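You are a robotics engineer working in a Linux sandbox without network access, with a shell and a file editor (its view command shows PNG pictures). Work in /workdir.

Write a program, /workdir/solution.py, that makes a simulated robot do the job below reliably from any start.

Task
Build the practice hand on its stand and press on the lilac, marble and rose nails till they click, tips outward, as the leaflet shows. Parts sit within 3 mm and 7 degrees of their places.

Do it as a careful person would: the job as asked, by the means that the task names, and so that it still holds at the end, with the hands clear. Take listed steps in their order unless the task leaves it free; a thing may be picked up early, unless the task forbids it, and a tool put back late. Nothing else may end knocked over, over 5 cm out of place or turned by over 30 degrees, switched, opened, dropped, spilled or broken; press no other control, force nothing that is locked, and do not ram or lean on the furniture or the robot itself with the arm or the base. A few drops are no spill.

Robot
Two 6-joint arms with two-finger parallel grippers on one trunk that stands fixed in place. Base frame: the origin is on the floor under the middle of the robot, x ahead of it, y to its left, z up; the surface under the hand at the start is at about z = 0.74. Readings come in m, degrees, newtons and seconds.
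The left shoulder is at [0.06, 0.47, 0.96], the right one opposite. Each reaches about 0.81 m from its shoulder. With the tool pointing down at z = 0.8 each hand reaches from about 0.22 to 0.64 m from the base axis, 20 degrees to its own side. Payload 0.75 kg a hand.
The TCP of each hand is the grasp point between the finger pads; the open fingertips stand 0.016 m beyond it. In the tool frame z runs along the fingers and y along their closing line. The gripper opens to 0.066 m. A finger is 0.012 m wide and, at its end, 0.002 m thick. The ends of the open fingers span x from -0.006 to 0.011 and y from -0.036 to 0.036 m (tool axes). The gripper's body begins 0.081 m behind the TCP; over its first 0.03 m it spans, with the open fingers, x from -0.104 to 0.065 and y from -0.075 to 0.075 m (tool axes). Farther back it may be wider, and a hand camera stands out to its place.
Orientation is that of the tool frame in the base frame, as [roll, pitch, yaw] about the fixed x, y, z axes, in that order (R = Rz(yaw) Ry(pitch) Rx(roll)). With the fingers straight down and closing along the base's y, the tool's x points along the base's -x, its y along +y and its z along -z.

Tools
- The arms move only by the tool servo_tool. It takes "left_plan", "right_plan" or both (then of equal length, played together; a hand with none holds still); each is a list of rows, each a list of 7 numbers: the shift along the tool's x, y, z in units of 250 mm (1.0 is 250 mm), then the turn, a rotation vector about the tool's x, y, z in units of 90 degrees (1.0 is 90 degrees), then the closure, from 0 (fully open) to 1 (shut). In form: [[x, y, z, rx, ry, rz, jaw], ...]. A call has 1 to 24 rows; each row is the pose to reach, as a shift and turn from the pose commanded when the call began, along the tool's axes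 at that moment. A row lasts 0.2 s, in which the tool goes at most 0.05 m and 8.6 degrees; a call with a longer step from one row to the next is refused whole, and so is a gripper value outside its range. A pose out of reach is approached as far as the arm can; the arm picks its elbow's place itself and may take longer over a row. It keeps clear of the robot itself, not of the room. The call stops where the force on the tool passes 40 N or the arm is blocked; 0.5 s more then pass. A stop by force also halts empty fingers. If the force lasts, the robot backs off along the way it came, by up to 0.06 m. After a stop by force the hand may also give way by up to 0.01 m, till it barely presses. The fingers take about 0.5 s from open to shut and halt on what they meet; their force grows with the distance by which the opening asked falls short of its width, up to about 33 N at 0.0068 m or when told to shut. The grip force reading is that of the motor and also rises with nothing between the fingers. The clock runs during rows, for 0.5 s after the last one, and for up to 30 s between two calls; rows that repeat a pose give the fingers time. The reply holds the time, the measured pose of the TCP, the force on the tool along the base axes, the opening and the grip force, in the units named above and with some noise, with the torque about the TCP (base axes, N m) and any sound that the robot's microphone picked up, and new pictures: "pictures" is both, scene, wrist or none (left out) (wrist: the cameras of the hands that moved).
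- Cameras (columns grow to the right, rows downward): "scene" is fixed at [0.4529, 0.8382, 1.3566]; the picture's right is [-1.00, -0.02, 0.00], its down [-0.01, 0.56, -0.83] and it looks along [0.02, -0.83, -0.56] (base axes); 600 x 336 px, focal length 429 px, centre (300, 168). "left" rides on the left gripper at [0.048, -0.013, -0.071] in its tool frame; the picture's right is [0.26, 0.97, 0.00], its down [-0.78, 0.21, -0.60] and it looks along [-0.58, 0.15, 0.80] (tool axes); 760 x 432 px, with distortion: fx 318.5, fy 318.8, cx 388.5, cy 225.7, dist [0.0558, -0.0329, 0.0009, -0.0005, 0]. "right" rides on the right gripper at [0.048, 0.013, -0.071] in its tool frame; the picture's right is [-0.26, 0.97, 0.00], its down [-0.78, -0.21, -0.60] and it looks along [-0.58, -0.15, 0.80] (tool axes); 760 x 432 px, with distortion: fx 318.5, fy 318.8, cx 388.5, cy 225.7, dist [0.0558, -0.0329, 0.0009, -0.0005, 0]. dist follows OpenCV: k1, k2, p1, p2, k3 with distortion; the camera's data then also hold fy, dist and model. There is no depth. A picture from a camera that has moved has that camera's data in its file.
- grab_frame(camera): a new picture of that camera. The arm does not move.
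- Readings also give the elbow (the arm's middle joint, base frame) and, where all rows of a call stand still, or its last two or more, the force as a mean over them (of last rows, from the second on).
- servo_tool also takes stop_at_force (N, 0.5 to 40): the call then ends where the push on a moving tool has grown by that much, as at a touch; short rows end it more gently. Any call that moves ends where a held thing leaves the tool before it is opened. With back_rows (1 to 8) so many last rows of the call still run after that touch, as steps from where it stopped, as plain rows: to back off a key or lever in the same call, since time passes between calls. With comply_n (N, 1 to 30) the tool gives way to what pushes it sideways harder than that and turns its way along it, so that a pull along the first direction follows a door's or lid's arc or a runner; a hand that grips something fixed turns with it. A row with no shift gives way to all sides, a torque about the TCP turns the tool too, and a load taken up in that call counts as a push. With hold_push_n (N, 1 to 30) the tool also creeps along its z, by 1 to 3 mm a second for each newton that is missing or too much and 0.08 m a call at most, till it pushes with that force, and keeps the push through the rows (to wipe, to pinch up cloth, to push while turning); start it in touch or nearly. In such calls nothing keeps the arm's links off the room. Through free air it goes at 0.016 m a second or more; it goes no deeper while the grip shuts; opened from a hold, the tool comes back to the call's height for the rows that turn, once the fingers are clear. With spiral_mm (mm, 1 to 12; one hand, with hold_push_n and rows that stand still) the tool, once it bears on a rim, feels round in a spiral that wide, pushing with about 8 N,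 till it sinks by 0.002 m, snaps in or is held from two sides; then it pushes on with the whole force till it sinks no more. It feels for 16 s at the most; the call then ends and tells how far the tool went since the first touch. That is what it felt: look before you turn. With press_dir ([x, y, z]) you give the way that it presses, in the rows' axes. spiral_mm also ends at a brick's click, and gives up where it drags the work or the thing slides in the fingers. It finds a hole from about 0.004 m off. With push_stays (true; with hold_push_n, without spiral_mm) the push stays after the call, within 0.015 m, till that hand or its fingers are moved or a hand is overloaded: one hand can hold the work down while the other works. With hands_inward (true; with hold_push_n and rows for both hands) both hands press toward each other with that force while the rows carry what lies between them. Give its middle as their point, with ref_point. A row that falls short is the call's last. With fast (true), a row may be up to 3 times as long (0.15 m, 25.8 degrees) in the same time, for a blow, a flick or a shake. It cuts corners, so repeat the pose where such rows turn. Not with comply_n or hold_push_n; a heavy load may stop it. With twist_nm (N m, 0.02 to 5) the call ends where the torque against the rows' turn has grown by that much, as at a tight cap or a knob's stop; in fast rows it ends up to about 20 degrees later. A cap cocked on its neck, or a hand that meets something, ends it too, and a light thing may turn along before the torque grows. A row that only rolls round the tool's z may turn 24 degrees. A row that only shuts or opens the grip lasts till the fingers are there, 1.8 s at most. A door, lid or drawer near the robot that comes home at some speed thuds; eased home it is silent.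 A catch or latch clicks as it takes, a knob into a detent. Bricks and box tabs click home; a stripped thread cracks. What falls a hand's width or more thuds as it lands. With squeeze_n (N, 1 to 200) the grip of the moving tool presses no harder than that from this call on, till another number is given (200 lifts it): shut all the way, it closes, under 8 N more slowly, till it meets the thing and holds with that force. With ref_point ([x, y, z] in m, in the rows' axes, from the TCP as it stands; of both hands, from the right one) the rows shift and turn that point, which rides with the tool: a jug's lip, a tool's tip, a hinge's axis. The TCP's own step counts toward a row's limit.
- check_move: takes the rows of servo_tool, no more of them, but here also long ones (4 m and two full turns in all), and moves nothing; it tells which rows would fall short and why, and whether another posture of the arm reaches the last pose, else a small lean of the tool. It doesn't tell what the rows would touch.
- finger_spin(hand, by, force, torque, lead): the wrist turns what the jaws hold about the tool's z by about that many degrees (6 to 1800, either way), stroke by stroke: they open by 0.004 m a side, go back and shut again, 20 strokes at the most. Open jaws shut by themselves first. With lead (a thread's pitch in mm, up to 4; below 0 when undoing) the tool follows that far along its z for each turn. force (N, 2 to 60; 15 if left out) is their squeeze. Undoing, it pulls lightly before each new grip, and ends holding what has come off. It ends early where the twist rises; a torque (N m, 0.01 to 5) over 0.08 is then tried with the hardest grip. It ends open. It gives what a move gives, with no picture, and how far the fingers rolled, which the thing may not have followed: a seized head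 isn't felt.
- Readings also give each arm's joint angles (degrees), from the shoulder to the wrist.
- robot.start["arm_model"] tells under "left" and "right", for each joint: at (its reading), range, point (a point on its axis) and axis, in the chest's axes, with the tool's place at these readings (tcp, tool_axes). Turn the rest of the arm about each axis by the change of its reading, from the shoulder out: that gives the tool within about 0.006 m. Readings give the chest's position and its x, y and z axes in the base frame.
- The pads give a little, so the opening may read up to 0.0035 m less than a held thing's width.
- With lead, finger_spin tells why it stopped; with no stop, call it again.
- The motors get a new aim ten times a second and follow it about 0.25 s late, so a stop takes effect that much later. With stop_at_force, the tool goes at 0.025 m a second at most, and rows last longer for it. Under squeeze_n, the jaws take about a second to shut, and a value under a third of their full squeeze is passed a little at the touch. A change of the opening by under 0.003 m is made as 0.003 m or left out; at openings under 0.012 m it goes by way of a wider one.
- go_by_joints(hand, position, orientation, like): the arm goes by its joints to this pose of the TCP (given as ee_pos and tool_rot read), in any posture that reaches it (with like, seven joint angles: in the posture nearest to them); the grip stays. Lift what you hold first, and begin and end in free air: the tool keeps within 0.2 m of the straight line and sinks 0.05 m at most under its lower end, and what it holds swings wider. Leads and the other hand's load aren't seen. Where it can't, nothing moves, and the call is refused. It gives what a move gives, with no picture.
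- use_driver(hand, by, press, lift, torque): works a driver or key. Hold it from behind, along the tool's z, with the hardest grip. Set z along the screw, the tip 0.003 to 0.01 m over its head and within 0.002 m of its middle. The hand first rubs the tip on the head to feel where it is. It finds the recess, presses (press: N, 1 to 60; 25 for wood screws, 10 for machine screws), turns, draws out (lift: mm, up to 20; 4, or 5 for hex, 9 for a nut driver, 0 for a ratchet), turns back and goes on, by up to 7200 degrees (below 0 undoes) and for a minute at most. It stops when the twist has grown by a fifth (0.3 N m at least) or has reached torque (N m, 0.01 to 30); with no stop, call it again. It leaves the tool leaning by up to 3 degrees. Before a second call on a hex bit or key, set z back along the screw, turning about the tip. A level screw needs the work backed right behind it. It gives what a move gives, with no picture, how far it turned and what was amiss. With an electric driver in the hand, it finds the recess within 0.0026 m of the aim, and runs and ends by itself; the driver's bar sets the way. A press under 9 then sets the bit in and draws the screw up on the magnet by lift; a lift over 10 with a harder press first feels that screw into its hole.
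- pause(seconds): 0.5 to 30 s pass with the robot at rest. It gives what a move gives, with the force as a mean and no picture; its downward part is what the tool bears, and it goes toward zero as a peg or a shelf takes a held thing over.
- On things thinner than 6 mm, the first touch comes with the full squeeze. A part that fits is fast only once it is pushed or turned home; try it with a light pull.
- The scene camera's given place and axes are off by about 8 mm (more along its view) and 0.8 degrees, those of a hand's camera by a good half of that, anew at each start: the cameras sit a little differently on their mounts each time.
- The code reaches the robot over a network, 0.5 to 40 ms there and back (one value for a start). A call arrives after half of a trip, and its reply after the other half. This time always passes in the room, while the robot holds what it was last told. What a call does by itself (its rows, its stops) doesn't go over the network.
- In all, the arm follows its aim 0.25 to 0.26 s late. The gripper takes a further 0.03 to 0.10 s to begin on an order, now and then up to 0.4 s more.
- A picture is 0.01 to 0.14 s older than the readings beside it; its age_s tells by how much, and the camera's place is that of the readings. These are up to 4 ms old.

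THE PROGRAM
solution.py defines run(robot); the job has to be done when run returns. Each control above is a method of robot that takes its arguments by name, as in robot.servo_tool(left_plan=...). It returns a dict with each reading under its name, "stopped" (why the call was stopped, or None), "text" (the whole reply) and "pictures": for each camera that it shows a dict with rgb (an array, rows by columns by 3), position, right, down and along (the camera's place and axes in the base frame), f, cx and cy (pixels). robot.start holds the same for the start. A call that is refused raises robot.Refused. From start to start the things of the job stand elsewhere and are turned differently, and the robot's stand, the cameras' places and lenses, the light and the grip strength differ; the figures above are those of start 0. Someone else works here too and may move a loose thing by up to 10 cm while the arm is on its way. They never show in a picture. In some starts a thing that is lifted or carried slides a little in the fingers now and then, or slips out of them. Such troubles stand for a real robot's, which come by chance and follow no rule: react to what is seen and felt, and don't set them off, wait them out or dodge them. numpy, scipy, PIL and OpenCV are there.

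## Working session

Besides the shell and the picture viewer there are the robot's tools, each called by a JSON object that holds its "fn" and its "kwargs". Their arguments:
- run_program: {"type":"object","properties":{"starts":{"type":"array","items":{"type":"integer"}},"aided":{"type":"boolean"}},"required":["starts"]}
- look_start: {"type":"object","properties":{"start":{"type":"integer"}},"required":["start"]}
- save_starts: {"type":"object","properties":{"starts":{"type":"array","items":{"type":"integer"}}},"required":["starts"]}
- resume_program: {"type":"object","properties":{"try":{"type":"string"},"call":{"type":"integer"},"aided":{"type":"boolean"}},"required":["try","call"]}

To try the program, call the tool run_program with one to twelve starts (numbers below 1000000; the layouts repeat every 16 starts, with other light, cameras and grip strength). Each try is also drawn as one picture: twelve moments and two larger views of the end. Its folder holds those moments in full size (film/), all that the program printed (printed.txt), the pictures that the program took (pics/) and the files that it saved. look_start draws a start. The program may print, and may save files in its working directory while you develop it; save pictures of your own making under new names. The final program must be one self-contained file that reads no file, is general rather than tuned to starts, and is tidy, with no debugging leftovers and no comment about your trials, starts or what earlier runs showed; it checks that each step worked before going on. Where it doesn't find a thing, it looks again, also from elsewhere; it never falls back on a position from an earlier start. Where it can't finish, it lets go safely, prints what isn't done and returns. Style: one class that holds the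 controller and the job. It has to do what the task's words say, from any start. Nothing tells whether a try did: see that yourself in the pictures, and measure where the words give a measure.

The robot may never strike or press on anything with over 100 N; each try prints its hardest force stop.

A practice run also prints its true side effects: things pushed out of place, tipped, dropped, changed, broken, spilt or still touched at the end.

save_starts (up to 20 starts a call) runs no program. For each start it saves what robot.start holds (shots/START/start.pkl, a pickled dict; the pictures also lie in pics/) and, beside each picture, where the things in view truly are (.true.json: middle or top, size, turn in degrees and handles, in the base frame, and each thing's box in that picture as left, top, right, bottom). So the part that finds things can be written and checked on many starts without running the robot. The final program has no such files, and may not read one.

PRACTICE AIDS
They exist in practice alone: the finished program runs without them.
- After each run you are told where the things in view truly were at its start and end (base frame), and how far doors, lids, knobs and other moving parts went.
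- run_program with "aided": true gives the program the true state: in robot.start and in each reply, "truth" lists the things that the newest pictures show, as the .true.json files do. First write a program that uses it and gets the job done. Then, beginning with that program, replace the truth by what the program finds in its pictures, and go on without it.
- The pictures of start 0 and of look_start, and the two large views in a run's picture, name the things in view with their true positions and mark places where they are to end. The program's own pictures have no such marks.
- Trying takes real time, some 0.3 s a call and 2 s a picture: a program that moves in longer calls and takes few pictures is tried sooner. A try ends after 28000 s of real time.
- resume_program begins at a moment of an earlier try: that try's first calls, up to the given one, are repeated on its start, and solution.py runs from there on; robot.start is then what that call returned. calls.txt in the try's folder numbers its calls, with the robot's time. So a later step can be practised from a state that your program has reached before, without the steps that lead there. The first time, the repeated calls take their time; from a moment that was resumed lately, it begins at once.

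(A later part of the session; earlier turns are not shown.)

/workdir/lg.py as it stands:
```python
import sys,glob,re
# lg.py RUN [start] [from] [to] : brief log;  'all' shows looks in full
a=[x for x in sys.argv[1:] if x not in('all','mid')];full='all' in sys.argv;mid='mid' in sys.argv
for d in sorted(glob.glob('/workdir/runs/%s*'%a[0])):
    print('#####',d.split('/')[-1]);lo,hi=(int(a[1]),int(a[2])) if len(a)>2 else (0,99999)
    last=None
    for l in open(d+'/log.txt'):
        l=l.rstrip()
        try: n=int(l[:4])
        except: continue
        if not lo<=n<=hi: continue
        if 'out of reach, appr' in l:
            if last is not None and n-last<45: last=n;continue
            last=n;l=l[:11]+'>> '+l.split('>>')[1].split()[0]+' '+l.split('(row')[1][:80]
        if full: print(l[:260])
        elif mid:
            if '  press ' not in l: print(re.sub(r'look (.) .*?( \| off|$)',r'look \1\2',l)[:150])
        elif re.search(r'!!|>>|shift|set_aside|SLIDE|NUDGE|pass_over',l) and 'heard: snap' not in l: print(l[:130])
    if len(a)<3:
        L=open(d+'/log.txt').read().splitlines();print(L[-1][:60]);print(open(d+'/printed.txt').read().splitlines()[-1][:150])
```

```bash
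cd /workdir && cat an33.py show.py && cat src/b2_pictures.py
```

```text
from dv import *
# replays a run's survey with the present code
def resurvey(run,show=False):
    d=glob.glob('/workdir/runs/'+run+'*')[0];s=int(d.split('start')[1])
    if not os.path.exists(f'/workdir/shots/{s}/start.pkl'): st=pickle.load(open(d+'/start.pkl','rb'))
    else: st=pickle.load(open(f'/workdir/shots/{s}/start.pkl','rb'))
    b=HandBuilder(Bag(start=st));views=[];ims=[]
    for arm in b.arms: b.calibrate_camera(b.view_of(arm,st['pictures'][arm.name]))
    for f in sorted(glob.glob(d+'/s0*.pkl'))[:10]:
        s_,h,p,tr=pickle.load(open(f,'rb'));old=Un(io.BytesIO(s_)).load();p['rgb']=cv2.imdecode(p['rgb'],1);t=time.time()
        for arm in b.arms:
            q=old[arm.name].q;b.forget_play(arm,np.exp(-norm(q-arm.q)/(40*DEG)));arm.q=q;arm.width=old[arm.name].width
        v=b.view_of(getattr(b,h),p);views.append(v);b.calibrate_camera(v);b.observe(v);b.discover(v)
        if show: print(f[-8:-4],'%.1fs'%(time.time()-t),hits(b));ims.append(overlay(b,v,.66,tag=f[-8:-4]))
    for t in b.known():
        if t is not b.stand: b.rest(t)
    b.map_table(views);print(run,s,'edge %.3f'%b.table_edge,[(B.centre[:2]*1e3).round() for B in b.boards],[np.sort(norm(B.points[B.points[:,2]>.743][1:]-B.points[B.points[:,2]>.743][0],axis=1))[:2]*1e3 for B in b.boards]);print(compare(b,truth_of(s)))
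    if show: grid(ims,3)
    return b
if __name__=='__main__':
    for r in sys.argv[1:]: resurvey(r,len(sys.argv)==2)
from dv import *
# show.py run scale cols crop|- n...   overlays after observing
run=glob.glob('/workdir/runs/'+sys.argv[1]+'*')[0];sc=float(sys.argv[2]);crop=None if sys.argv[4]=='-' else tuple(map(int,sys.argv[4].split(',')));ims=[]
F=sorted(glob.glob(run+'/s*.pkl'));num=lambda f:int(f[-8:-4]);raw='raw' in sys.argv;sel=[]
for a in sys.argv[5:]:
    if a=='raw': continue
    x,_,y=a.partition('-');sel+=[f for f in F if int(x)<=num(f)<=int(y or x)]
for f in sel:
    b,v=replay(f)
    if raw:
        for t in b.things: t.T=None
    else: v.arm.load and b.follow_load(v);b.observe(v);print(num(f),hits(b))
    ims.append(overlay(b,v,sc,crop,tag=str(num(f))))
grid(ims,int(sys.argv[3]))
# ---------------------------------------------------------------- pictures

SHAPE_ERROR = 0.15 * MM


def project(view, points):
    """Pixels of points given in the camera frame; points out of sight fall far outside."""
    z = np.maximum(points[..., 2], 1e-4)
    x, y = points[..., 0] / z, points[..., 1] / z
    near = x * x + y * y < 2.5
    r = np.minimum(x * x + y * y, 2.5)
    k1, k2, p1, p2 = view.dist[:4]
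    gain = 1 + k1 * r + k2 * r * r
    u = x * gain + near * (2 * p1 * x * y + p2 * (r + 2 * x * x))
    v = y * gain + near * (2 * p2 * x * y + p1 * (r + 2 * y * y))
    return np.stack([u, v], -1) * view.focal + view.centre


def sample(image, pixels):
    pixels = np.clip(pixels, -99, 9999).astype(np.float32)
    return cv2.remap(image, pixels[..., 0], pixels[..., 1], cv2.INTER_LINEAR, borderMode=cv2.BORDER_REPLICATE)


def in_frame(view, pixels, margin=3):
    return np.all((pixels > margin) & (pixels < np.array(view.rgb.shape[1::-1]) - 1 - margin), axis=-1)


def colours(rgb):
    """Logarithmic brightness, red against green and blue against green."""
    log = np.log(cv2.GaussianBlur(rgb.astype(np.float32), (0, 0), 1.0) + 8)
    return log.mean(2), log[..., 0] - log[..., 1], log[..., 2] - log[..., 1]


def camera_tint(rgb):
    """The camera's colour cast, judged by the wooden table top."""
    light, u, v = colours(rgb)
    wood = (u - v > 0.25) & (u + v < 0.05) & (light > 4.3) & (rgb.max(2) < 245)
    if wood.mean() < 0.03:
        return 0.0, 0.0
    return np.clip([np.median(u[wood]) - 0.19, np.median(v[wood]) + 0.235], -0.08, 0.08).tolist()


def develop(picture, tint):
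    """A picture with its lens data and, for each tone, a map of where it shows."""
    light, u, v = colours(picture['rgb'])
    u, v = u - tint[0], v - tint[1]
    warm = expit((0.07 - v + u) / 0.025)
    maps = {
        SKIN: expit((u + 1.05 * v - 0.02) / 0.02) * expit((u - 0.14) / 0.02) * expit(-v / 0.03) * expit((light - 3.7) / 0.12),
        WHITE: expit((v + 0.10) / 0.025) * expit((0.15 - u) / 0.025) * warm * expit((light - 4.45) / 0.12),
        BOARD: expit((v - u - 0.07) / 0.03) * expit((0.03 - u) / 0.02),
        PURPLE: expit((u + v - 0.26) / 0.06) * expit((v - 0.5 * u - 0.02) / 0.04) * expit((u - 0.06) / 0.03),
        ROSE: expit((u + v - 0.42) / 0.06) * expit((0.5 * u - v) / 0.04),
        PALE: np.clip((0.35 - np.hypot(1.4 * u, v)) / 0.2, 0, 1) * warm * expit((light - 4.0) / 0.15),
        WOOD: ((np.abs(u - 0.19) < 0.07) & (np.abs(v + 0.235) < 0.09) & (light > 4.3)).astype(np.float32),
    }
    return Bag(rgb=cv2.GaussianBlur(picture['rgb'].astype(np.float32), (0, 0), 0.7), maps=maps,
               focal=np.array([picture['f'], picture.get('fy', picture['f'])]),
               centre=np.array([picture['cx'], picture['cy']]), dist=np.asarray(picture.get('dist', np.zeros(5))))


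def outline(view, body, T, scene, gap=3.0):
    """Visible outline points of a body at T in the camera frame, and how a twist of it moves them in the picture."""
    eye = inv(T)[:3, 3]
    facing = np.einsum('efk,ek->ef', body.normals, eye - body.edges[:, 0]) > 0
    rim = (facing[:, 0] != facing[:, 1]) & (body.tones[body.owner] != HIDDEN)
    ends, owner = body.edges[rim], body.owner[rim]
    seen = apply(T, ends)
    length = norm(np.diff(seen[..., :2] / np.maximum(seen[..., 2:], 0.03), axis=1)[:, 0], axis=1) * view.focal[0]
    total = np.r_[0, np.cumsum(np.minimum(length, 1500))]
    at = np.arange(gap / 2, total[-1], gap)
    e = np.searchsorted(total, at, side='right') - 1
    along = ends[e, 1] - ends[e, 0]
    points = ends[e, 0] + along * ((at - total[e]) / np.diff(total)[e])[:, None]
    out = np.cross(along, points - eye)
    out *= (np.sign(np.sum(out * (points - body.middles[owner[e]]), 1)) / norm(out, axis=1))[:, None]
    rays, tone = apply(T, points + 0.25 * MM * out), body.tones[owner[e]]
    pixels = project(view, apply(T, points))
    keep = np.isinf(first_met([(body, T)], rays)[0])
    whole = max(keep.sum(), 1)
    depth, behind = first_met(scene, rays)
    blends = (behind == tone) | (behind == HIDDEN) | (tone == PALE) & np.isin(behind, (WHITE, GREY))
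    keep = in_frame(view, pixels) & (rays[:, 2] > 0.02) & ~blends & ((depth - 1) * norm(rays, axis=1) > -1.5 * MM)
    points, along, rays, pixels, tone = (a[keep] for a in (points, along, rays, pixels, tone))
    moves = np.stack([project(view, apply(T, points + 1e-6 * axis)) - pixels for axis in np.eye(3)], 2) / 1e-6
    tangent = np.einsum('nik,nk->ni', moves, along)
    normal = tangent[:, ::-1] * [1, -1] / np.maximum(norm(tangent, axis=1), 1e-9)[:, None]
    normal *= np.sign(np.sum(normal * (project(view, rays) - pixels), 1))[:, None]
    moves = np.concatenate([moves, np.cross(points[:, None], moves)], 2)
    return Bag(points=points, pixels=pixels, normal=normal, tone=tone, shown=len(points) / whole,
               moves=moves, J=np.einsum('nik,ni->nk', moves, normal))


def shape_noise(rim):
    """How a model's errors and a picture's blur shift neighbouring outline points alike (square pixels)."""
    scale = norm(rim.J[:, :3], axis=1) * SHAPE_ERROR
    return np.outer(scale, scale) * np.exp(-0.5 * cdist(rim.points, rim.points, 'sqeuclidean') / 0.012 ** 2) + 0.25 ** 2


def find_edges(view, rim, reach):
    """For each outline point the edges met along its normal: offsets in pixels and how well each fits its tone."""
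    steps = np.arange(-reach - 4, reach + 5)
    line = rim.pixels[:, None] + steps[None, :, None] * rim.normal[:, None]
    side = rim.normal[:, None, ::-1] * [1.3, -1.3]
    rgb = (sample(view.rgb, line - side) + sample(view.rgb, line) + sample(view.rgb, line + side)) / 3
    n = len(steps)

    def window(a, start):
        return sum(a[:, 4 + k:n - 4 + k] for k in range(start, start + 3)) / 3

    fit = np.zeros((len(line), n - 8))
    light = np.log(rgb.mean(2) + 8)
    darker = window(light, 1) - window(light, -3)
    for tone in np.unique(rim.tone):
        rows = rim.tone == tone
        if tone in view.maps:
            member = sample(view.maps[tone], line[rows])
            inside = (window(member, -4) + window(member, -3)) / 2
            outside = (window(member, 1) + window(member, 2)) / 2
            fit[rows] = np.clip(1.4 * (inside - outside), 0, 1) ** 2
        elif tone == DARK:
            fit[rows] = np.clip(darker[rows] / 0.5, 0, 1) ** 2 * expit((window(light[rows], 1) - 4.25) / 0.06)
        else:
            fit[rows] = np.clip(darker[rows] / 0.15, 0, 1) ** 2
    change = rgb[:, 2:] - rgb[:, :-2]
    hue = np.outer(rim.tone == SKIN, (4, -8, 4)) + np.outer(rim.tone == PALE, (3, 0, -3))
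    slope = np.hypot(norm(change, axis=2), np.einsum('nsk,nk->ns', change, hue))
    before, peak, after = slope[:, 2:-4], slope[:, 3:-3], slope[:, 4:-2]
    offset = steps[4:-4] + np.clip(0.5 * (before - after) / np.minimum(before - 2 * peak + after, -1e-6), -0.5, 0.5)
    strongest = cv2.dilate(peak, np.ones((1, 7), np.uint8))
    fit *= (peak >= before) & (peak > after) & in_frame(view, line[:, 4:-4], 2)
    return offset, fit * (peak / np.maximum(strongest, 1e-6)) ** 2 * peak / (peak + 8)


def nearest_edge(offset, fit, expected, width):
    """The offset of the edge near where it is expected, and a weight from 0 to 1 for there being one."""
    weight = fit * np.exp(-0.5 * ((offset - expected[:, None]) / width) ** 2)
    total = weight.sum(1)
    return (weight * offset).sum(1) / np.maximum(total, 1e-9), total / (total + 0.12)


def search(view, bodies, covers, doubt):
    """Samples twists of the bodies widely for those at which their outlines best enclose their tones."""
    rims = [outline(view, body, T, bodies + covers, 6) for body, T in bodies]
    variances, axes = np.linalg.eigh(doubt)
    root = axes * np.sqrt(np.maximum(variances, 0))
    moves = np.vstack([rim.moves @ root[6 * k:6 * k + 6] for k, rim in enumerate(rims)])
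    main = np.linalg.svd(moves.reshape(-1, len(doubt)), full_matrices=False)[2][:6].T
    pixels, normal, tones = (np.concatenate([getattr(rim, name) for rim in rims]) for name in ('pixels', 'normal', 'tone'))
    maps = {tone: cv2.GaussianBlur(view.maps[tone], (0, 0), 2) for tone in set(tones) & set(view.maps)}
    dice = np.random.default_rng(0)
    draws = dice.normal(0, 1.5, (4000, 6))
    for _ in range(5):
        at = pixels + np.einsum('nik,dk->dni', moves @ main, draws, optimize=True)
        contrast = sum((sample(member, (at - 4 * normal)[:, tones == tone]) - sample(member, (at + 4 * normal)[:, tones == tone])).sum(1)
                       for tone, member in maps.items())
        best = draws[np.argsort(0.003 * np.sum(draws ** 2, 1) - contrast / len(tones))[:30]]
        draws = np.vstack([best, dice.choice(best, 800) + dice.multivariate_normal(np.zeros(6), 0.25 * np.cov(best.T), 800)])
    return (root @ main @ best[0]).reshape(-1, 6)


def align(view, bodies, covers, doubt, widely=False):
    """Fits (body, pose) pairs, whose twists have the joint covariance doubt, to the edges in a picture."""
    count = len(bodies)
    twists, reach = (search(view, bodies, covers, doubt), np.full(count, 10)) if widely else (np.zeros((count, 6)), None)
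    for _ in range(6):
        placed = [(body, T @ from_twist(twist)) for (body, T), twist in zip(bodies, twists)]
        rims = [outline(view, body, T, placed + covers) for body, T in placed]
        if reach is None:
            blocks = [doubt[6 * k:6 * k + 6, 6 * k:6 * k + 6] for k in range(count)]
            reach = np.array([np.sqrt(np.max(np.sum(rim.J @ block * rim.J, 1), initial=0)) for rim, block in zip(rims, blocks)])
            reach = np.clip(2 * reach + 2, 5, 40)
        edges = [find_edges(view, rim, int(far)) if len(rim.J) else None for rim, far in zip(rims, reach)]
        start, noises = twists.copy(), [shape_noise(rim) for rim in rims]
        for share in (0.5, 0.35, 0.25, 0.18):
            H, pull, hits = np.zeros((6 * count, 6 * count)), np.zeros((count, 6)), np.zeros(count)
            for k, rim in enumerate(rims):
                if edges[k]:
                    width = max(reach[k] * share, 0.9)
                    offset, weight = nearest_edge(*edges[k], rim.J @ (twists[k] - start[k]), width)
                    weighted = solve(noises[k] + np.diag((1.5 * width) ** 2 / (weight + 1e-6)), rim.J).T
                    H[6 * k:6 * k + 6, 6 * k:6 * k + 6] = weighted @ rim.J
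                    pull[k], hits[k] = weighted @ (offset + rim.J @ start[k]), weight.mean()
            twists = (doubt @ solve(np.eye(6 * count) + H @ doubt, pull.ravel())).reshape(-1, 6)
        if reach.max() <= 4:
            break
        reach = np.maximum(reach * 0.5, 4)
    score = np.average(hits, weights=[len(rim.J) ** 0.5 + 1e-6 for rim in rims])
    return Bag(twists=twists, H=H, pull=pull.ravel(), hits=hits, rims=rims, score=score)


def stencil(body, tone, yaw, grid, cells):
    """A body seen from above on a grid: +1 where it has the tone, and as much below 0 in a band around that."""
    mask = np.zeros((2 * cells + 1,) * 2, np.uint8)
    for corners in (c for c, own in zip(body.corners, body.tones) if own == tone):
        hull = cv2.convexHull((apply(spin('z', yaw), corners - body.centre)[:, :2] / grid + cells).astype(np.float32))
        cv2.fillConvexPoly(mask, np.round(hull * 8).astype(np.int32), 1, shift=3)
    mask = cv2.erode(mask, np.ones((2, 2), np.uint8)) if mask.sum() > 60 else mask
    band = cv2.dilate(mask, np.ones((9, 9), np.uint8)) - cv2.dilate(mask, np.ones((3, 3), np.uint8))
    return (mask / mask.sum() - band / band.sum()).astype(np.float32)


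def candidates(view, camera, scene, kind, most, leaflet):
    """Poses on the table at which a picture looks like a thing of this kind, leaving out what the scene explains."""
    body, grid = kind.body, kind.grid * MM
    height = TABLE + kind.lies[0] * MM
    xs, ys = np.arange(0.2, 0.78, grid), np.arange(-0.52, 0.52, grid)
    rays = apply(inv(camera), np.stack(np.broadcast_arrays(xs[None], ys[:, None], height + body.centre[2]), -1))
    pixels = project(view, rays)
    free = in_frame(view, pixels) & (norm(rays, axis=2) < 0.5)
    if leaflet is not None:
        free &= (xs[None] < leaflet[0] + 0.03) | (np.abs(ys[:, None] - leaflet[1]) > 0.26)
    depth, met = first_met(scene, rays[free])
    free[free] = depth > 0.995
    layers = [(tone, share, ((sample(view.maps[tone], pixels) - 0.5) * free).astype(np.float32)) for tone, share in kind.tones]
    rows, columns = np.nonzero(cv2.blur(layers[0][2], (5, 5)) > 0.25)
    if not len(rows):
        return []
    cells = int(body.radius / grid) + 5
    y0, x0 = max(rows.min() - cells, 0), max(columns.min() - cells, 0)
    window = np.s_[y0:rows.max() + cells, x0:columns.max() + cells]
    yaws = np.arange(0, 360, kind.yaw_step)
    scores = np.array([sum(share * cv2.filter2D(layer[window], -1, stencil(body, tone, yaw, grid, cells),
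                                                borderType=cv2.BORDER_CONSTANT) for tone, share, layer in layers) for yaw in yaws])
    best, found = scores.max(0), []
    while len(found) < most and best.max() > kind.likeness:
        row, column = np.unravel_index(best.argmax(), best.shape)
        T = pose((xs[x0 + column], ys[y0 + row], height)) @ spin('z', yaws[scores[:, row, column].argmax()])
        found.append(T @ pose(-body.centre * (1, 1, 0)))
        cv2.circle(best, (int(column), int(row)), int(0.7 * body.radius / grid), 0, -1)
    return found


def floor_votes(view, camera, scene, floor):
    """Where on a grid a picture shows the table top ending towards the robot, and where a board (+) or none (-)."""
    rays = apply(inv(camera), floor)
    pixels = project(view, rays)
    free = in_frame(view, pixels)
    free[free] = np.isinf(first_met(scene, rays[free])[0])
    log = np.log(sample(view.rgb, pixels) + 8)
    ends = np.roll(sample(view.maps[WOOD], pixels), -1, 0) * (norm(log - np.roll(log, 2, 0), axis=2) > 0.2)
    return np.array([ends * cv2.erode(free.astype(np.uint8), np.ones((7, 5), np.uint8)), free * (sample(view.maps[BOARD], pixels) - 0.3)])
```

```bash
cd /workdir && cat src/a_base.py src/b1_shapes.py src/b3_kinds.py src/b5_steps.py src/c_head.py; ls runs/041_start52 | head -30
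```

```text
"""Builds the practice hand on its stand and presses the five nails on."""
from collections import Counter
from itertools import combinations, product
from operator import attrgetter
from types import SimpleNamespace as Bag

import cv2
import numpy as np
from numpy.linalg import inv, norm, solve
from scipy.spatial import ConvexHull
from scipy.spatial.distance import cdist
from scipy.spatial.transform import Rotation
from scipy.special import expit

MM = 0.001
DEG = np.pi / 180
TABLE = 0.74


# ---------------------------------------------------------------- poses

def pose(place=(0, 0, 0), turn=None):
    T = np.eye(4)
    T[:3, 3] = place
    if turn is not None:
        T[:3, :3] = turn
    return T


def shift(x=0.0, y=0.0, z=0.0):
    """A shift given in millimetres."""
    return pose(np.array([x, y, z]) * MM)


def rotation(vector):
    return cv2.Rodrigues(np.array(vector, float))[0]


def spin(axis, degrees):
    return pose(turn=rotation(np.eye(3)['xyz'.index(axis)] * degrees * DEG))


def from_twist(v):
    return pose(v[:3], rotation(v[3:]))


def to_twist(T):
    return np.r_[T[:3, 3], Rotation.from_matrix(T[:3, :3]).as_rotvec()]


def adjoint(T):
    """Carries a twist from the frame T into the frame that T is given in."""
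    R = T[:3, :3]
    return np.block([[R, np.cross(T[:3, 3], R.T).T], [np.zeros((3, 3)), R]])


def apply(T, points):
    return np.asarray(points) @ T[:3, :3].T + T[:3, 3]


def heading(T):
    return np.degrees(np.arctan2(T[1, 0], T[0, 0]))


def above(T, mm):
    return shift(z=mm) @ T


def spread(mm, degrees):
    """Standard deviations of a twist from millimetres and degrees."""
    return np.r_[np.broadcast_to(mm, 3) * MM, np.broadcast_to(degrees, 3) * DEG]


DOWN = spin('y', 180)
# ---------------------------------------------------------------- shapes (mm)

SKIN, WHITE, BOARD, PURPLE, ROSE, PALE, WOOD, GREY, DARK, HIDDEN = range(10)


def shape(*solids):
    """A body made of convex solids, each given as (corner points, tone)."""
    planes, first, edges, normals, owner, corners = [], [], [], [], [], []
    for k, (points, _) in enumerate(solids):
        points = np.asarray(points, float)
        hull = ConvexHull(points)
        faces, face = np.unique(hull.equations.round(5), axis=0, return_inverse=True)
        face = face.ravel()
        for a, (triangle, others) in enumerate(zip(hull.simplices, hull.neighbors)):
            for j, b in enumerate(others):
                if a < b and face[a] != face[b]:
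                    edges.append(points[np.delete(triangle, j)] * MM)
                    normals.append(faces[[face[a], face[b]], :3])
                    owner.append(k)
        first.append(sum(map(len, planes)))
        planes.append(faces * [1, 1, 1, MM])
        corners.append(points[hull.vertices] * MM)
    points = np.vstack(corners)
    centre = (points.min(0) + points.max(0)) / 2
    return Bag(planes=np.vstack(planes), first=np.array(first), edges=np.array(edges), normals=np.array(normals),
               owner=np.array(owner), corners=corners, middles=np.array([c.mean(0) for c in corners]),
               tones=np.array([tone for _, tone in solids]), points=points, centre=centre,
               radius=norm(points - centre, axis=1).max())


def box(x, y, z):
    return np.array(list(product(x, y, z)), float)


def prism(outline, *heights):
    return np.array([(x, y, z) for x, y in outline for z in heights], float)


def peg(x, y, half_x, half_y, low, high, chamfer, depth=None):
    return np.vstack([box((-half_x, half_x), (-half_y, half_y), (low, high - (depth or chamfer))),
                      box((chamfer - half_x, half_x - chamfer), (chamfer - half_y, half_y - chamfer), (high,))]) + (x, y, 0)


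def stand_shape():
    post = [(58 + 6.2 * np.cos(a), -6.5 + 6.2 * np.sin(a)) for a in np.arange(12) * np.pi / 6]
    return shape((peg(0, 0, 90, 100, 8.1, 10, 1.8), WHITE), (box((-90, 90), (-100, 100), (0, 8.1)), HIDDEN),
                 (peg(-10, 26.6, 23.9, 38.9, 10, 24, 1.8), WHITE), (prism(post, 10, 27), WHITE),
                 (peg(-10, 21, 7, 18, 24, 38, 2, 3.3), GREY), *[(peg(x, -70.2, 4, 4, 10, 17.8, 1.6, 2.4), GREY) for x in (-40, 20)])


def cradle_shape():
    def arc(radii, angles):
        return [(r * np.sin(a * DEG), 120 - r * np.cos(a * DEG)) for r in radii for a in angles]

    joints = np.linspace(-29.45, 29.45, 9)
    return shape(*[(prism(arc((114.2, 137.7), joints[k:k + 2]), 0.9, 17.2), PURPLE) for k in range(8)],
                 *[(prism(arc((116, 136), (a - 0.7, a + 0.7)), 16, 20), PURPLE) for a in (-27.8, -14, 0, 14, 27.8)])


def palm_shape():
    rim = np.array([(-26.45, 65.85), (27.65, 65.33), (27.16, 48.7), (29.16, 35.3), (47.25, 9.5), (55, -8.7),
                    (40.06, -27.9), (41.95, -55.8), (22.3, -63.3), (0, -66.07), (-21.3, -63.3), (-41.6, -55.5),
                    (-43.36, -27.7), (-41.4, -0.6), (-35.7, 20.15), (-28.4, 35.4), (-26.2, 49.2)])
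    pieces = [0, 1, 2, 16], [16, 2, 3, 15], [3, *range(6, 16)], [3, 4, 5, 6, 13]
    return shape(*[(np.vstack([prism(rim[k] * 0.88, 0), prism(rim[k], 4.2, 19.45), prism(rim[k] * 0.86, 24.1)]), SKIN)
                   for k in pieces])


def ring(y, half_width, bottom, top):
    """A cross-section between an ellipse and a rectangle."""
    angles = (np.arange(16) + 0.5) * np.pi / 8
    radius = 1.012 * (np.abs(np.cos(angles)) ** 2.8 + np.abs(np.sin(angles)) ** 2.8) ** (-1 / 2.8)
    return np.c_[half_width * radius * np.cos(angles), np.full(16, y), (top + bottom + (top - bottom) * radius * np.sin(angles)) / 2]


def finger_shape(length, half_width, half_height):
    """A finger along -y from the shoulder of its peg, nail bed up."""
    widths = *(half_width + np.array([0.5, 0, 0.5, -0.2])), 7.55
    tops = *(half_height + np.array([0.2, -0.4, 0.37])), 7.9, 7.0
    body = [ring(y, width, 0.15 - half_height, top) for y, width, top in zip(np.linspace(0, 19.8 - length, 5), widths, tops)]
    bed = [ring(y - length, *section) for y, *section in ((21, 7.2, -7.8, 3.5), (9, 6.9, -7.1, 3.55), (3.5, 5.7, -4.4, 3.7), (0, 1.8, 1.1, 3.4))]
    return shape(*[(np.vstack(rings), SKIN) for rings in (body[:2], body[1:4], body[3:], bed)],
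                 (peg(0, 0, 4.6, 4.6, 0, 17.5, 1.9, 2.9)[:, [0, 2, 1]], PALE))


def nail_shape(tone):
    """A nail with its tip at -y."""
    sections = (13.45, 3.9, 3.8), (12, 6.4, 4.5), (10, 7.25, 4.9), (1, 7.3, 5.3), (-6, 6.2, 4.5), (-10, 4.4, 3.6), (-13.45, 1.05, 1.8)
    arch = (1, 0), (0.98, 0.3), (0.85, 0.68), (0.45, 0.97)
    return shape(([(side * across * width, y, up * top) for y, width, top in sections for across, up in arch for side in (1, -1)], tone))


def jaw_shape(side, tone, margin):
    """A jaw with its inner face at y = 0."""
    blade = np.array([(8, 0, 16), (-1.9, 0, 16), (8, 1.75, 16), (-1.9, 1.75, 16),
                      (19, 5.6, -42), (19.7, 26.8, -42), (-22.6, 5.6, -42), (-22.6, 13, -42)])
    blade += margin * np.array([(1, -1, 1), (-1, -1, 1), (1, 1, 1), (-1, 1, 1), (1, -1, 0), (1, 1, 0), (-1, -1, 0), (-1, 1, 0)])
    root = [(15.5 + 13 * np.cos(a * DEG), y, 13 * np.sin(a * DEG) - 51.3) for a in range(-40, 101, 20) for y in (4.5, 33)]
    root += [(-22, 4.5, -40), (-33, 5, -68), (-33, 33, -68)]
    return shape((blade * (1, side, 1), tone), (np.array(root) * (1, side, 1), HIDDEN))


JAWS = {side: jaw_shape(side, DARK, 0) for side in (1, -1)}
JAW_COVERS = {side: jaw_shape(side, HIDDEN, 0.6) for side in (1, -1)}


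def cast(body, origin, rays):
    """Depth (in ray lengths) and tone of the first solid that each ray meets."""
    depth, tone = np.full(len(rays), np.inf), np.full(len(rays), -1)
    near = np.flatnonzero(norm(np.cross(rays, body.centre - origin), axis=1) < body.radius * norm(rays, axis=1))
    if len(near):
        slope = rays[near].astype(np.float32) @ body.planes[:, :3].T.astype(np.float32)
        slope[slope == 0] = 1e-12
        t = (-(body.planes[:, :3] @ origin + body.planes[:, 3])).astype(np.float32) / slope
        enter = np.maximum.reduceat(np.where(slope < 0, t, -np.inf), body.first, axis=1)
        leave = np.minimum.reduceat(np.where(slope > 0, t, np.inf), body.first, axis=1)
        enter[(enter > leave) | (leave < 0)] = np.inf
        depth[near], tone[near] = enter.min(1), body.tones[enter.argmin(1)]
    return depth, tone


def first_met(scene, rays):
    """Depth and tone of what rays from the camera meet in a scene of (body, pose in the camera frame)."""
    depth, tone = np.full(len(rays), np.inf), np.full(len(rays), -1)
    for body, T in scene:
        back = inv(T)
        t, met = cast(body, back[:3, 3], rays @ back[:3, :3].T)
        tone = np.where(t < depth, met, tone)
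        depth = np.minimum(t, depth)
    return depth, tone
# ---------------------------------------------------------------- the things

def kind_of(name, body, tones, grid, yaw_step, likeness, lies, doubt, variants=(), **more):
    """lies: height of the origin over the table (mm), first the likeliest; variants: poses that look much alike."""
    about = pose(body.centre)
    return Bag(name=name, body=body, tones=tones, grid=grid, yaw_step=yaw_step, likeness=likeness, lies=lies, doubt=doubt,
               variants=[about @ turn @ inv(about) for turn in variants], **more)


def finger_kind(name, length, half_width, half_height):
    return kind_of(name, finger_shape(length, half_width, half_height), ((SKIN, 0.75), (PALE, 0.25)), 2, 6, 0.45,
                   half_height + np.array([3, 0, 6, 10]), spread((8, 8, 4), (6, 6, 6)),
                   [spin('y', roll) for roll in (90, -90, 180)], group='finger', length=length, width=2 * half_width + 0.5)


def nail_kind(name, tone):
    return kind_of(name, nail_shape(tone), ((tone, 1),), 1.5, 15, 0.55, np.array([18, 0, 6, 10]), spread((6, 6, 9), (4, 4, 12)),
                   [spin('z', 180)], group='nail', width=14.2)


FLAT = spread((12, 12, 0.2), (0.1, 0.1, 5))
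STAND = kind_of('stand', stand_shape(), ((WHITE, 1),), 4, 5, 0.4, [0], FLAT, [spin('z', a) for a in (90, 180, 270)], group='stand', width=36)
CRADLE = kind_of('cradle bar', cradle_shape(), ((PURPLE, 1),), 3, 5, 0.5, np.array([4, 0, 6, 10]), spread((8, 8, 4), (7, 5, 6)),
                 [spin('z', 180)], group='cradle', width=23.5)
PALM = kind_of('palm', palm_shape(), ((SKIN, 1),), 3, 10, 0.5, np.array([5, 0, 6, 10]), spread((8, 8, 3), (3, 3, 9)),
               [spin('z', a) for a in range(30, 360, 30)], group='palm', width=53.5)
LONG = finger_kind('long finger', 84.25, 8.05, 8)
MEDIUM = finger_kind('medium finger', 74.15, 8.05, 8)
SHORT = finger_kind('short finger', 58.15, 7.33, 8)
THUMB = finger_kind('thumb', 56.2, 9.58, 8.95)
MARBLE, LILAC, ROSY = nail_kind('marble nail', PALE), nail_kind('lilac nail', PURPLE), nail_kind('rose nail', ROSE)
KINDS = STAND, CRADLE, PALM, LONG, MEDIUM, MEDIUM, SHORT, THUMB, MARBLE, MARBLE, LILAC, LILAC, ROSY


def kinds_like(kind):
    return list({other.name: other for other in KINDS if other.group == kind.group}.values())
# ---------------------------------------------------------------- the leaflet's steps (mm)

def finger_seat(angle):
    return shift(0, 22.9, 12) @ spin('z', angle) @ shift(y=-88.3)


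def nail_seat(finger):
    return shift(0, 5.1 - finger.length, 2.8)


NAIL_TOP = np.array([0, 4.5, 5.2]) * MM
NAIL_PROUD = 1.5

# name, kind of part, what it goes on, its seat in the frame of that
STEPS = (
    ('cradle bar', CRADLE, 'stand', shift(-10, -68.2, 8.8)),
    ('palm', PALM, 'stand', shift(-10.3, 27.8, 23.0)),
    ('middle finger', LONG, 'palm', finger_seat(7)),
    ('index finger', MEDIUM, 'palm', finger_seat(21)),
    ('ring finger', MEDIUM, 'palm', finger_seat(-7)),
    ('little finger', SHORT, 'palm', finger_seat(-21)),
    ('thumb', THUMB, 'palm', shift(47.3, -18.6, 12) @ spin('z', 52)),
    ('middle nail', MARBLE, 'middle finger', nail_seat(LONG)),
    ('ring nail', MARBLE, 'ring finger', nail_seat(MEDIUM)),
    ('index nail', LILAC, 'index finger', nail_seat(MEDIUM)),
    ('little nail', LILAC, 'little finger', nail_seat(SHORT)),
    ('thumb nail', ROSY, 'thumb', nail_seat(THUMB)),
)

# out: the way that a part comes off; depth: how far it engages; point: where it engages; way: stations before the seat;
# play: how loosely it sits
FITS = {
    'cradle': Bag(out=np.array([0, 0, 1]), depth=8.3, point=(0, 0, 0), way=((0, 0, 28), (0, 0, 13)), play=spread(0.4, 0.5)),
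    'palm': Bag(out=np.array([0, 0, 1]), depth=14.5, point=(0, -7, 0), way=((0, 0, 34), (0, 0, 19)), play=spread(0.4, (0.5, 0.5, 1))),
    'finger': Bag(out=np.array([0, -1, 0]), depth=17.3, point=(0, 17, 0), way=((0, -25, 18), (0, -22, 3)),
                  play=spread((0.4, 2, 0.4), (0.5, 1.5, 1.5))),
    'nail': Bag(out=np.array([0, 0, 1]), depth=1, point=(0, 0, 0), way=((0, -2, 20), (0, -1, 7)), play=spread(1, 2)),
}
# ---------------------------------------------------------------- the robot

JOINTS = [0, 1, 3, 4, 5, 6]
REACH = 0.590
STIFFNESS = np.array([3, 3.3, 6.6, 0.4, 1.0, 0.14]) / DEG
JITTER = np.array([0.06, 0.14, 0.2, 0.17, 0.2, 0.15]) * DEG
WOBBLE = spread(0.5, 0.2)
ARM_SPREAD = np.r_[np.array([2, 1.5, 1.5, 3, 3, 3]) * DEG, spread(2, 0.5), 0.03, 0.03, 0.03, WOBBLE, spread(5, 0.5)]
MODEL_SPREAD = spread(0.1, 0.1)
TOUCH = 7
# the front and the top of the robot's own platform, which the hands keep clear of
PLATFORM = np.array([0.185, 0.85])
PRESS_DEPTH = 35
RELAY_COST = 8
SCORE, COST = attrgetter('score'), attrgetter('cost')
# x, y on the arm's own side, distance, heading and pitch of the first looks
SURVEY = ((0.46, 0.03, 0.28, -45, 5), (0.44, 0.21, 0.30, 0, -20), (0.54, 0.21, 0.28, -10, -10),
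          (0.43, 0.29, 0.27, -75, -15), (0.45, 0.15, 0.26, 60, -10))
GROUPS = 'stand', 'palm', 'cradle', 'finger', 'nail'


class Setback(Exception):
    """A step did not work out and has to be begun again."""


class HandBuilder:
    def __init__(self, robot):
        self.robot = robot
        self.left, self.right = self.arms = self.make_arm('left', 1), self.make_arm('right', -1)
        self.things = [Bag(kind=kind, T=None, parent=None, last=None, seen=None, hit=0, best_hit=0, shown=0) for kind in KINDS]
        self.stand = self.things[0]
        end = 0
        for item, size in [(arm, len(ARM_SPREAD)) for arm in self.arms] + [(thing, 6) for thing in self.things]:
            item.slots = np.arange(end, end + size)
            end += size
        self.doubt = np.diag(np.r_[ARM_SPREAD, ARM_SPREAD, np.zeros(6 * len(KINDS))] ** 2)
        self.steps = {'stand': Bag(name='stand', thing=self.stand, on=None, done=True, failures=0)}
        for name, kind, on, seat in STEPS:
            self.steps[name] = Bag(name=name, kind=kind, on=self.steps[on], seat=seat, fit=FITS[kind.group],
                                   thing=None, done=False, failures=0)
        self.table_edge = self.leaflet = None
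        self.boards, self.posts = [], []
        self.clicks = 0
        self.shunned = Counter()
        self.take_readings(robot.start)
calls.txt
cradle_bar.ck
cradle_bar_held.ck
film
film.png
forces.pkl
log.txt
pics
printed.txt
s0003.pkl
s0006.pkl
s0009.pkl
s0011.pkl
s0014.pkl
s0017.pkl
s0020.pkl
s0023.pkl
s0025.pkl
s0028.pkl
s0031.pkl
s0033.pkl
s0042.pkl
s0045.pkl
s0049.pkl
s0051.pkl
s0054.pkl
s0058.pkl
s0060.pkl
s0063.pkl
s0076.pkl
```

{"fn": "save_starts", "kwargs": {"starts": [48,49,50,51,52,53,55,56,57,58,59,60]}}

```text
shots/48: start.pkl, pics/000_scene.true.json, pics/000_right.true.json, pics/000_left.true.json
shots/49: start.pkl, pics/000_scene.true.json, pics/000_right.true.json, pics/000_left.true.json
shots/50: start.pkl, pics/000_scene.true.json, pics/000_right.true.json, pics/000_left.true.json
shots/51: start.pkl, pics/000_scene.true.json, pics/000_right.true.json, pics/000_left.true.json
shots/52: start.pkl, pics/000_scene.true.json, pics/000_right.true.json, pics/000_left.true.json
shots/53: start.pkl, pics/000_scene.true.json, pics/000_right.true.json, pics/000_left.true.json
shots/55: start.pkl, pics/000_scene.true.json, pics/000_right.true.json, pics/000_left.true.json
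shots/56: start.pkl, pics/000_scene.true.json, pics/000_right.true.json, pics/000_left.true.json
shots/57: start.pkl, pics/000_scene.true.json, pics/000_right.true.json, pics/000_left.true.json
shots/58: start.pkl, pics/000_scene.true.json, pics/000_right.true.json, pics/000_left.true.json
shots/59: start.pkl, pics/000_scene.true.json, pics/000_right.true.json, pics/000_left.true.json
shots/60: start.pkl, pics/000_scene.true.json, pics/000_right.true.json, pics/000_left.true.json
```

```bash
cd /workdir && python3 an33.py 041_start52
```

```text
0003 7.9s stan:0.61/1.3 palm:0.57/1.0 shor:0.67/1.1 marb:0.84/1.0 lila:0.84/1.0
0006 5.6s stan:0.03/0.4 shor:0.75/1.1 marb:0.87/1.0 marb:0.87/1.0 lila:0.87/1.0 lila:0.86/1.0 rose:0.86/1.0
0009 5.0s stan:0.04/0.1 medi:0.75/1.0 shor:0.72/1.0
0011 3.3s stan:0.01/0.3 medi:0.66/0.5 shor:0.75/1.1 thum:0.77/1.1 marb:0.58/1.0 marb:0.80/1.0 lila:0.81/1.0 lila:0.81/1.0 rose:0.73/1.0
0014 5.2s stan:0.00/0.1 long:0.85/1.0 medi:0.82/1.1 shor:0.84/1.1 thum:0.88/0.5 marb:0.86/1.0 marb:0.86/1.0 lila:0.87/1.0 lila:0.86/1.0 rose:0.86/1.0
0017 5.5s stan:0.40/1.2 palm:0.59/0.6 long:0.68/0.6 medi:0.74/0.7 shor:0.70/1.1 thum:0.65/1.1
0020 5.2s stan:0.19/0.7 crad:0.72/1.0 palm:0.62/0.6 long:0.87/0.3 marb:0.82/1.0
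0023 3.4s stan:0.00/0.3 palm:0.60/0.7 long:0.83/0.2
0025 2.0s stan:0.01/0.8 crad:0.75/1.0 palm:0.76/0.4
0028 2.3s stan:0.16/0.5 crad:0.70/0.6 palm:0.75/1.0
041_start52 52 edge 0.320 [array([484., 265.]), array([ 483., -165.])] [array([159., 165.]), array([183., 204.])]
stand -45,-15,0|-0|t0/0  cradle -1,-10,-14|-0|t3/5  palm -3,-10,-28|1|t3/0  long f -4,-4,-15|-1|t4/0  medium -5,8,-22|-1|t5/0  medium finger LOST  short  -7,7,-19|0|t3/0  thumb -8,6,-18|-0|t4/0  marble -6,-1,-9|-1|t5/0  marble -6,7,-11|-1|t0/0  lilac  -6,4,-15|-1|t5/0  lilac  -6,8,-12|1|t0/0  rose n -6,6,-11|0|t0/0
```

View /workdir/v/a.png

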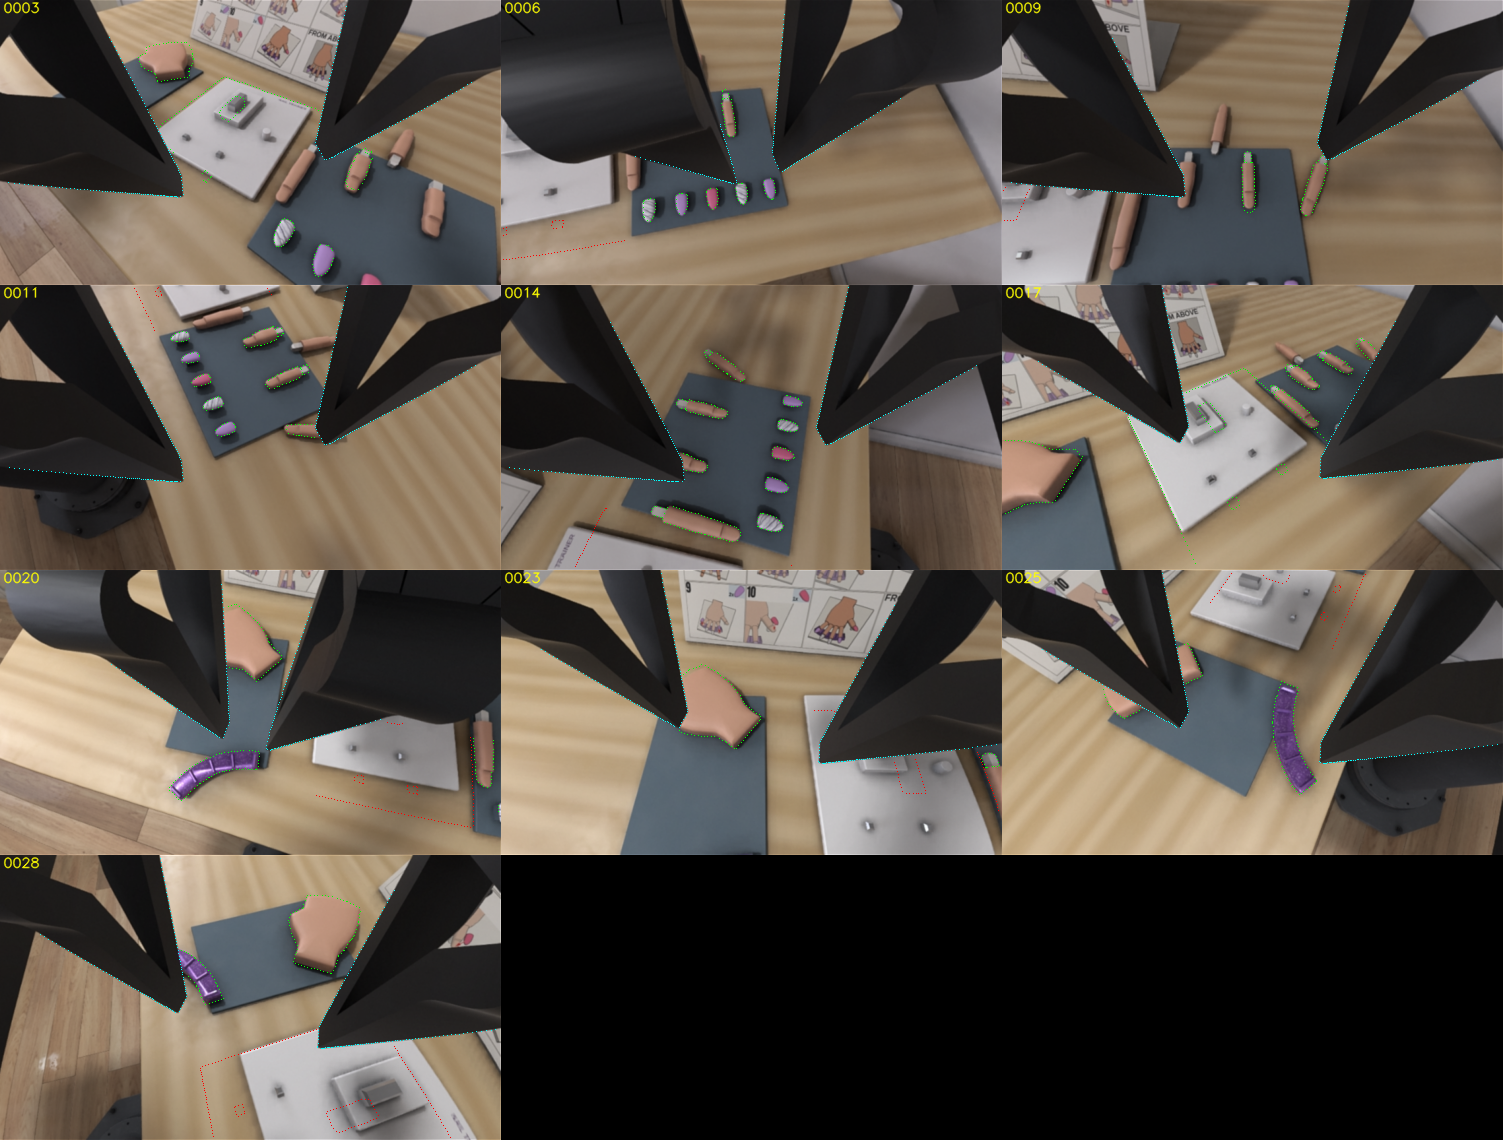

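```bash
cd /workdir && python3 lg.py 041_start48 0 215 all | cut -c1-170 | head -90
```

```text
##### 041_start48
  29  141s edge 0.221 stand 2,2,0|1|t0/0  cradle -1,0,-1|2|t3/0  palm LOST  long f 3,2,0|0|t0/0  medium 4,1,0|1|t0/0  medium 5,1,0|1|t0/0  short  4,1,0|0|t0/0  thumb 3,1,
  29  141s shift [0. 0. 0.]
  29  141s == cradle bar failures 0
  29  146s grasp cradle bar left cost 0 lean 3 at [324.7 247.  745. ]
  31  152s   look l crad:0.74/1.0
  33  158s   look l crad:0.61/0.7
  41  166s   width 23.099999999999998 [-0.  -0.  -1.1 -0.  -0.1  0. ]
  41  166s present
  43  171s   look l crad:0.68/0.5
  46  182s   look l stan:0.76/0.3 long:0.79/0.8 medi:0.73/0.4 thum:0.49/0.8 crad:0.81/0.5  | off [-1.1 -0.6 29.1 -0.4 -0.5  0.4]
  48  190s   look l stan:0.67/0.3 long:0.77/0.6 thum:0.43/0.2 crad:0.80/0.5  | off [-0.2 -0.8 11.  -0.3 -0.4 -0.2]
  50  194s   aligned  | off [-0.5 -0.2 11.2 -0.3 -0.4 -0.7]
  51  196s   aligned  | off [ 0.5 -0.   7.4  0.1  0.1  0.2]
  53  203s   look l stan:0.68/0.2 long:0.78/0.5 crad:0.80/0.5  | off [0.2 0.6 1.6 0.3 0.4 0.1]
  55  209s   press l [ 0.7 -0.5  0.7] [ 3.5 -4.3  7.3]
  56  211s   press l [ 0.8 -0.6  0.8] [ 2.8 -4.  11.5]
  58  216s   look l stan:0.67/0.2 long:0.79/0.5 crad:0.81/0.5  | off [ 0.3  0.5  1.1  0.2  0.4 -0. ]
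  60  221s   press l [ 0.6 -0.5  1. ] [-5.4  6.2  4.5]
  61  223s   press l [ 0.6 -0.5  0.9] [-1.8  0.9 12.4]
  63  227s   look l stan:0.67/0.2 long:0.77/0.5 crad:0.79/0.5  | off [0.3 0.5 1.5 0.3 0.6 0.1]
  66  234s   look l stan:0.65/0.2 long:0.78/0.5 crad:0.80/0.5  | off [0.3 0.6 1.1 0.5 0.5 0.1]
  66  234s let_go
  70  244s   look l stan:0.73/0.5 crad:0.81/0.7 long:0.71/1.1 medi:0.66/0.5 thum:0.52/0.9 lila:0.84/1.0 rose:0.88/1.0  | off [ 0.3  0.3  1.  -0.7  0.5 -0.3]
  70  244s == DONE cradle bar [ 0.3  0.3  0.4 -0.4  0.1 -0.3]
  70  244s == palm failures 0
  72  252s   look l stan:0.82/1.1 crad:0.84/1.0 long:0.80/0.8 rose:0.88/0.5
  75  261s   look r stan:0.87/0.3 long:0.86/1.0 medi:0.86/1.0 medi:0.73/0.4 shor:0.83/0.9 thum:0.84/1.0 marb:0.77/1.0 marb:0.76/1.0 lila:0.87/1.0 lila:0.84/1.0 rose:0.84/
  77  265s   look r medi:0.84/1.0 medi:0.74/1.1 shor:0.85/1.1 thum:0.79/0.7 marb:0.80/1.0 marb:0.78/0.7 lila:0.86/1.0 lila:0.71/0.6
  79  269s   look r medi:0.84/0.5 marb:0.82/0.8 lila:0.80/0.6 rose:0.84/1.0
  81  274s   look l stan:0.77/0.7 crad:0.84/0.2
  83  279s   look l palm:0.56/1.0
  83  280s grasp palm left cost 2 lean 23 at [486.9 308.5 744.5]
  86  288s   look l palm:0.53/1.0
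  88  295s   look l
  88  295s   !! in grasp the palm is not where it was
  88  295s recover
  89  297s review
  91  303s   look l stan:0.81/0.9 crad:0.82/1.0 long:0.63/0.7 medi:0.49/0.4 shor:0.21/0.2 thum:0.62/0.7
  91  303s == palm failures 1
  93  313s   look l stan:0.61/0.1 palm:0.50/1.0
  93  313s grasp palm left cost 3 lean 29 at [486.6 308.  745.1]
  96  320s   look l palm:0.54/1.0
  98  326s   look l
  98  326s   !! in grasp the palm is not where it was
  98  326s recover
  99  328s review
 101  333s   look l stan:0.80/0.9 crad:0.82/1.0 long:0.69/0.7 medi:0.56/0.4 thum:0.66/0.7
 101  333s == palm failures 2
 103  340s   look l stan:0.62/0.1 palm:0.51/1.0
 103  340s grasp palm left cost 4 lean 13 at [486.1 308.3 745.1]
 106  348s   look l crad:0.75/0.2 palm:0.54/0.9
 108  356s   look l palm:0.45/0.9
 116  365s   width 54.699999999999996 [ 0.   0.1 -2.1  1.3  0.1  0. ]
 116  365s present
 118  370s   look l palm:0.41/0.4
 120  379s   look l stan:0.56/0.5 palm:0.72/0.4  | off [-1.2 -3.1 29.9 -0.3  0.3  0.2]
 122  384s   look l stan:0.57/0.5 crad:0.54/0.1 palm:0.69/0.4  | off [ 0.7 -0.4 19.1  0.2 -0.1 -0.4]
 127  390s   aligned  | off [ 0.1  1.8 17.2  0.8 -0.1  0.4]
 131  397s   aligned  | off [ 0.2 -0.6  6.2 -0.3  0.4 -0.9]
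 133  402s   look l stan:0.41/0.4 palm:0.75/0.3  | off [ 0.  -0.2 11.4 -3.9  0.3  0. ]
 134  404s   !! in slide_in the palm did not go in
 134  404s recover
 135  406s set_aside
 135  407s put_down [389.3 270.7 754.5]
 140  419s let_go
 144  429s   look l stan:0.34/0.2 crad:0.83/0.1 palm:0.65/1.0
 144  429s review
 146  435s   look l stan:0.81/0.9 crad:0.83/1.0 palm:0.76/0.2 long:0.65/0.7 medi:0.55/0.4 shor:0.40/0.3 thum:0.61/0.7
 146  435s == palm failures 3
 146  436s grasp palm left cost 4 lean 16 at [441.5 271.  746.1]
 148  442s   look l palm:0.69/1.0
 150  453s   look l palm:0.68/1.0
 155  459s   width 54.699999999999996 [-0.  -0.5  0.5  0.1 -0.  -0. ]
 155  459s present
 157  464s   look l palm:0.79/0.4
 160  477s   look l stan:0.62/0.4 palm:0.73/0.4  | off [-0.6 -0.6 33.8 -0.7 -1.2  0.1]
 162  483s   look l stan:0.56/0.4 crad:0.53/0.1 palm:0.70/0.4  | off [ 0.1  0.6 19.   0.1 -0.5  0. ]
 169  495s   aligned  | off [ 0.1 -0.9 15.5  0.2 -0.1  0.3]
 170  498s   aligned  | off [-0.1 -1.1 11.4  0.1 -0.   0.4]
 172  503s   look l stan:0.44/0.4 palm:0.73/0.4  | off [ 0.7  0.2 12.1 -1.4 -0.1 -0.3]
 173  506s   !! in slide_in the palm did not go in
 173  506s recover
 174  509s review
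 176  520s   look l stan:0.86/0.4 crad:0.78/0.5 palm:0.36/0.4
 176  520s == palm failures 4
 176  520s present
 178  529s   look l stan:0.86/0.5 crad:0.77/0.6 marb:0.10/0.4 palm:0.37/0.4
 180  541s   look l stan:0.67/0.4 palm:0.80/0.4  | off [ 1.1  1.2 36.2  0.8 -0.1 -0.3]
 182  556s   look l stan:0.53/0.4 palm:0.72/0.4  | off [ 0.1 -0.1 20.3  0.  -0.3 -0. ]
```

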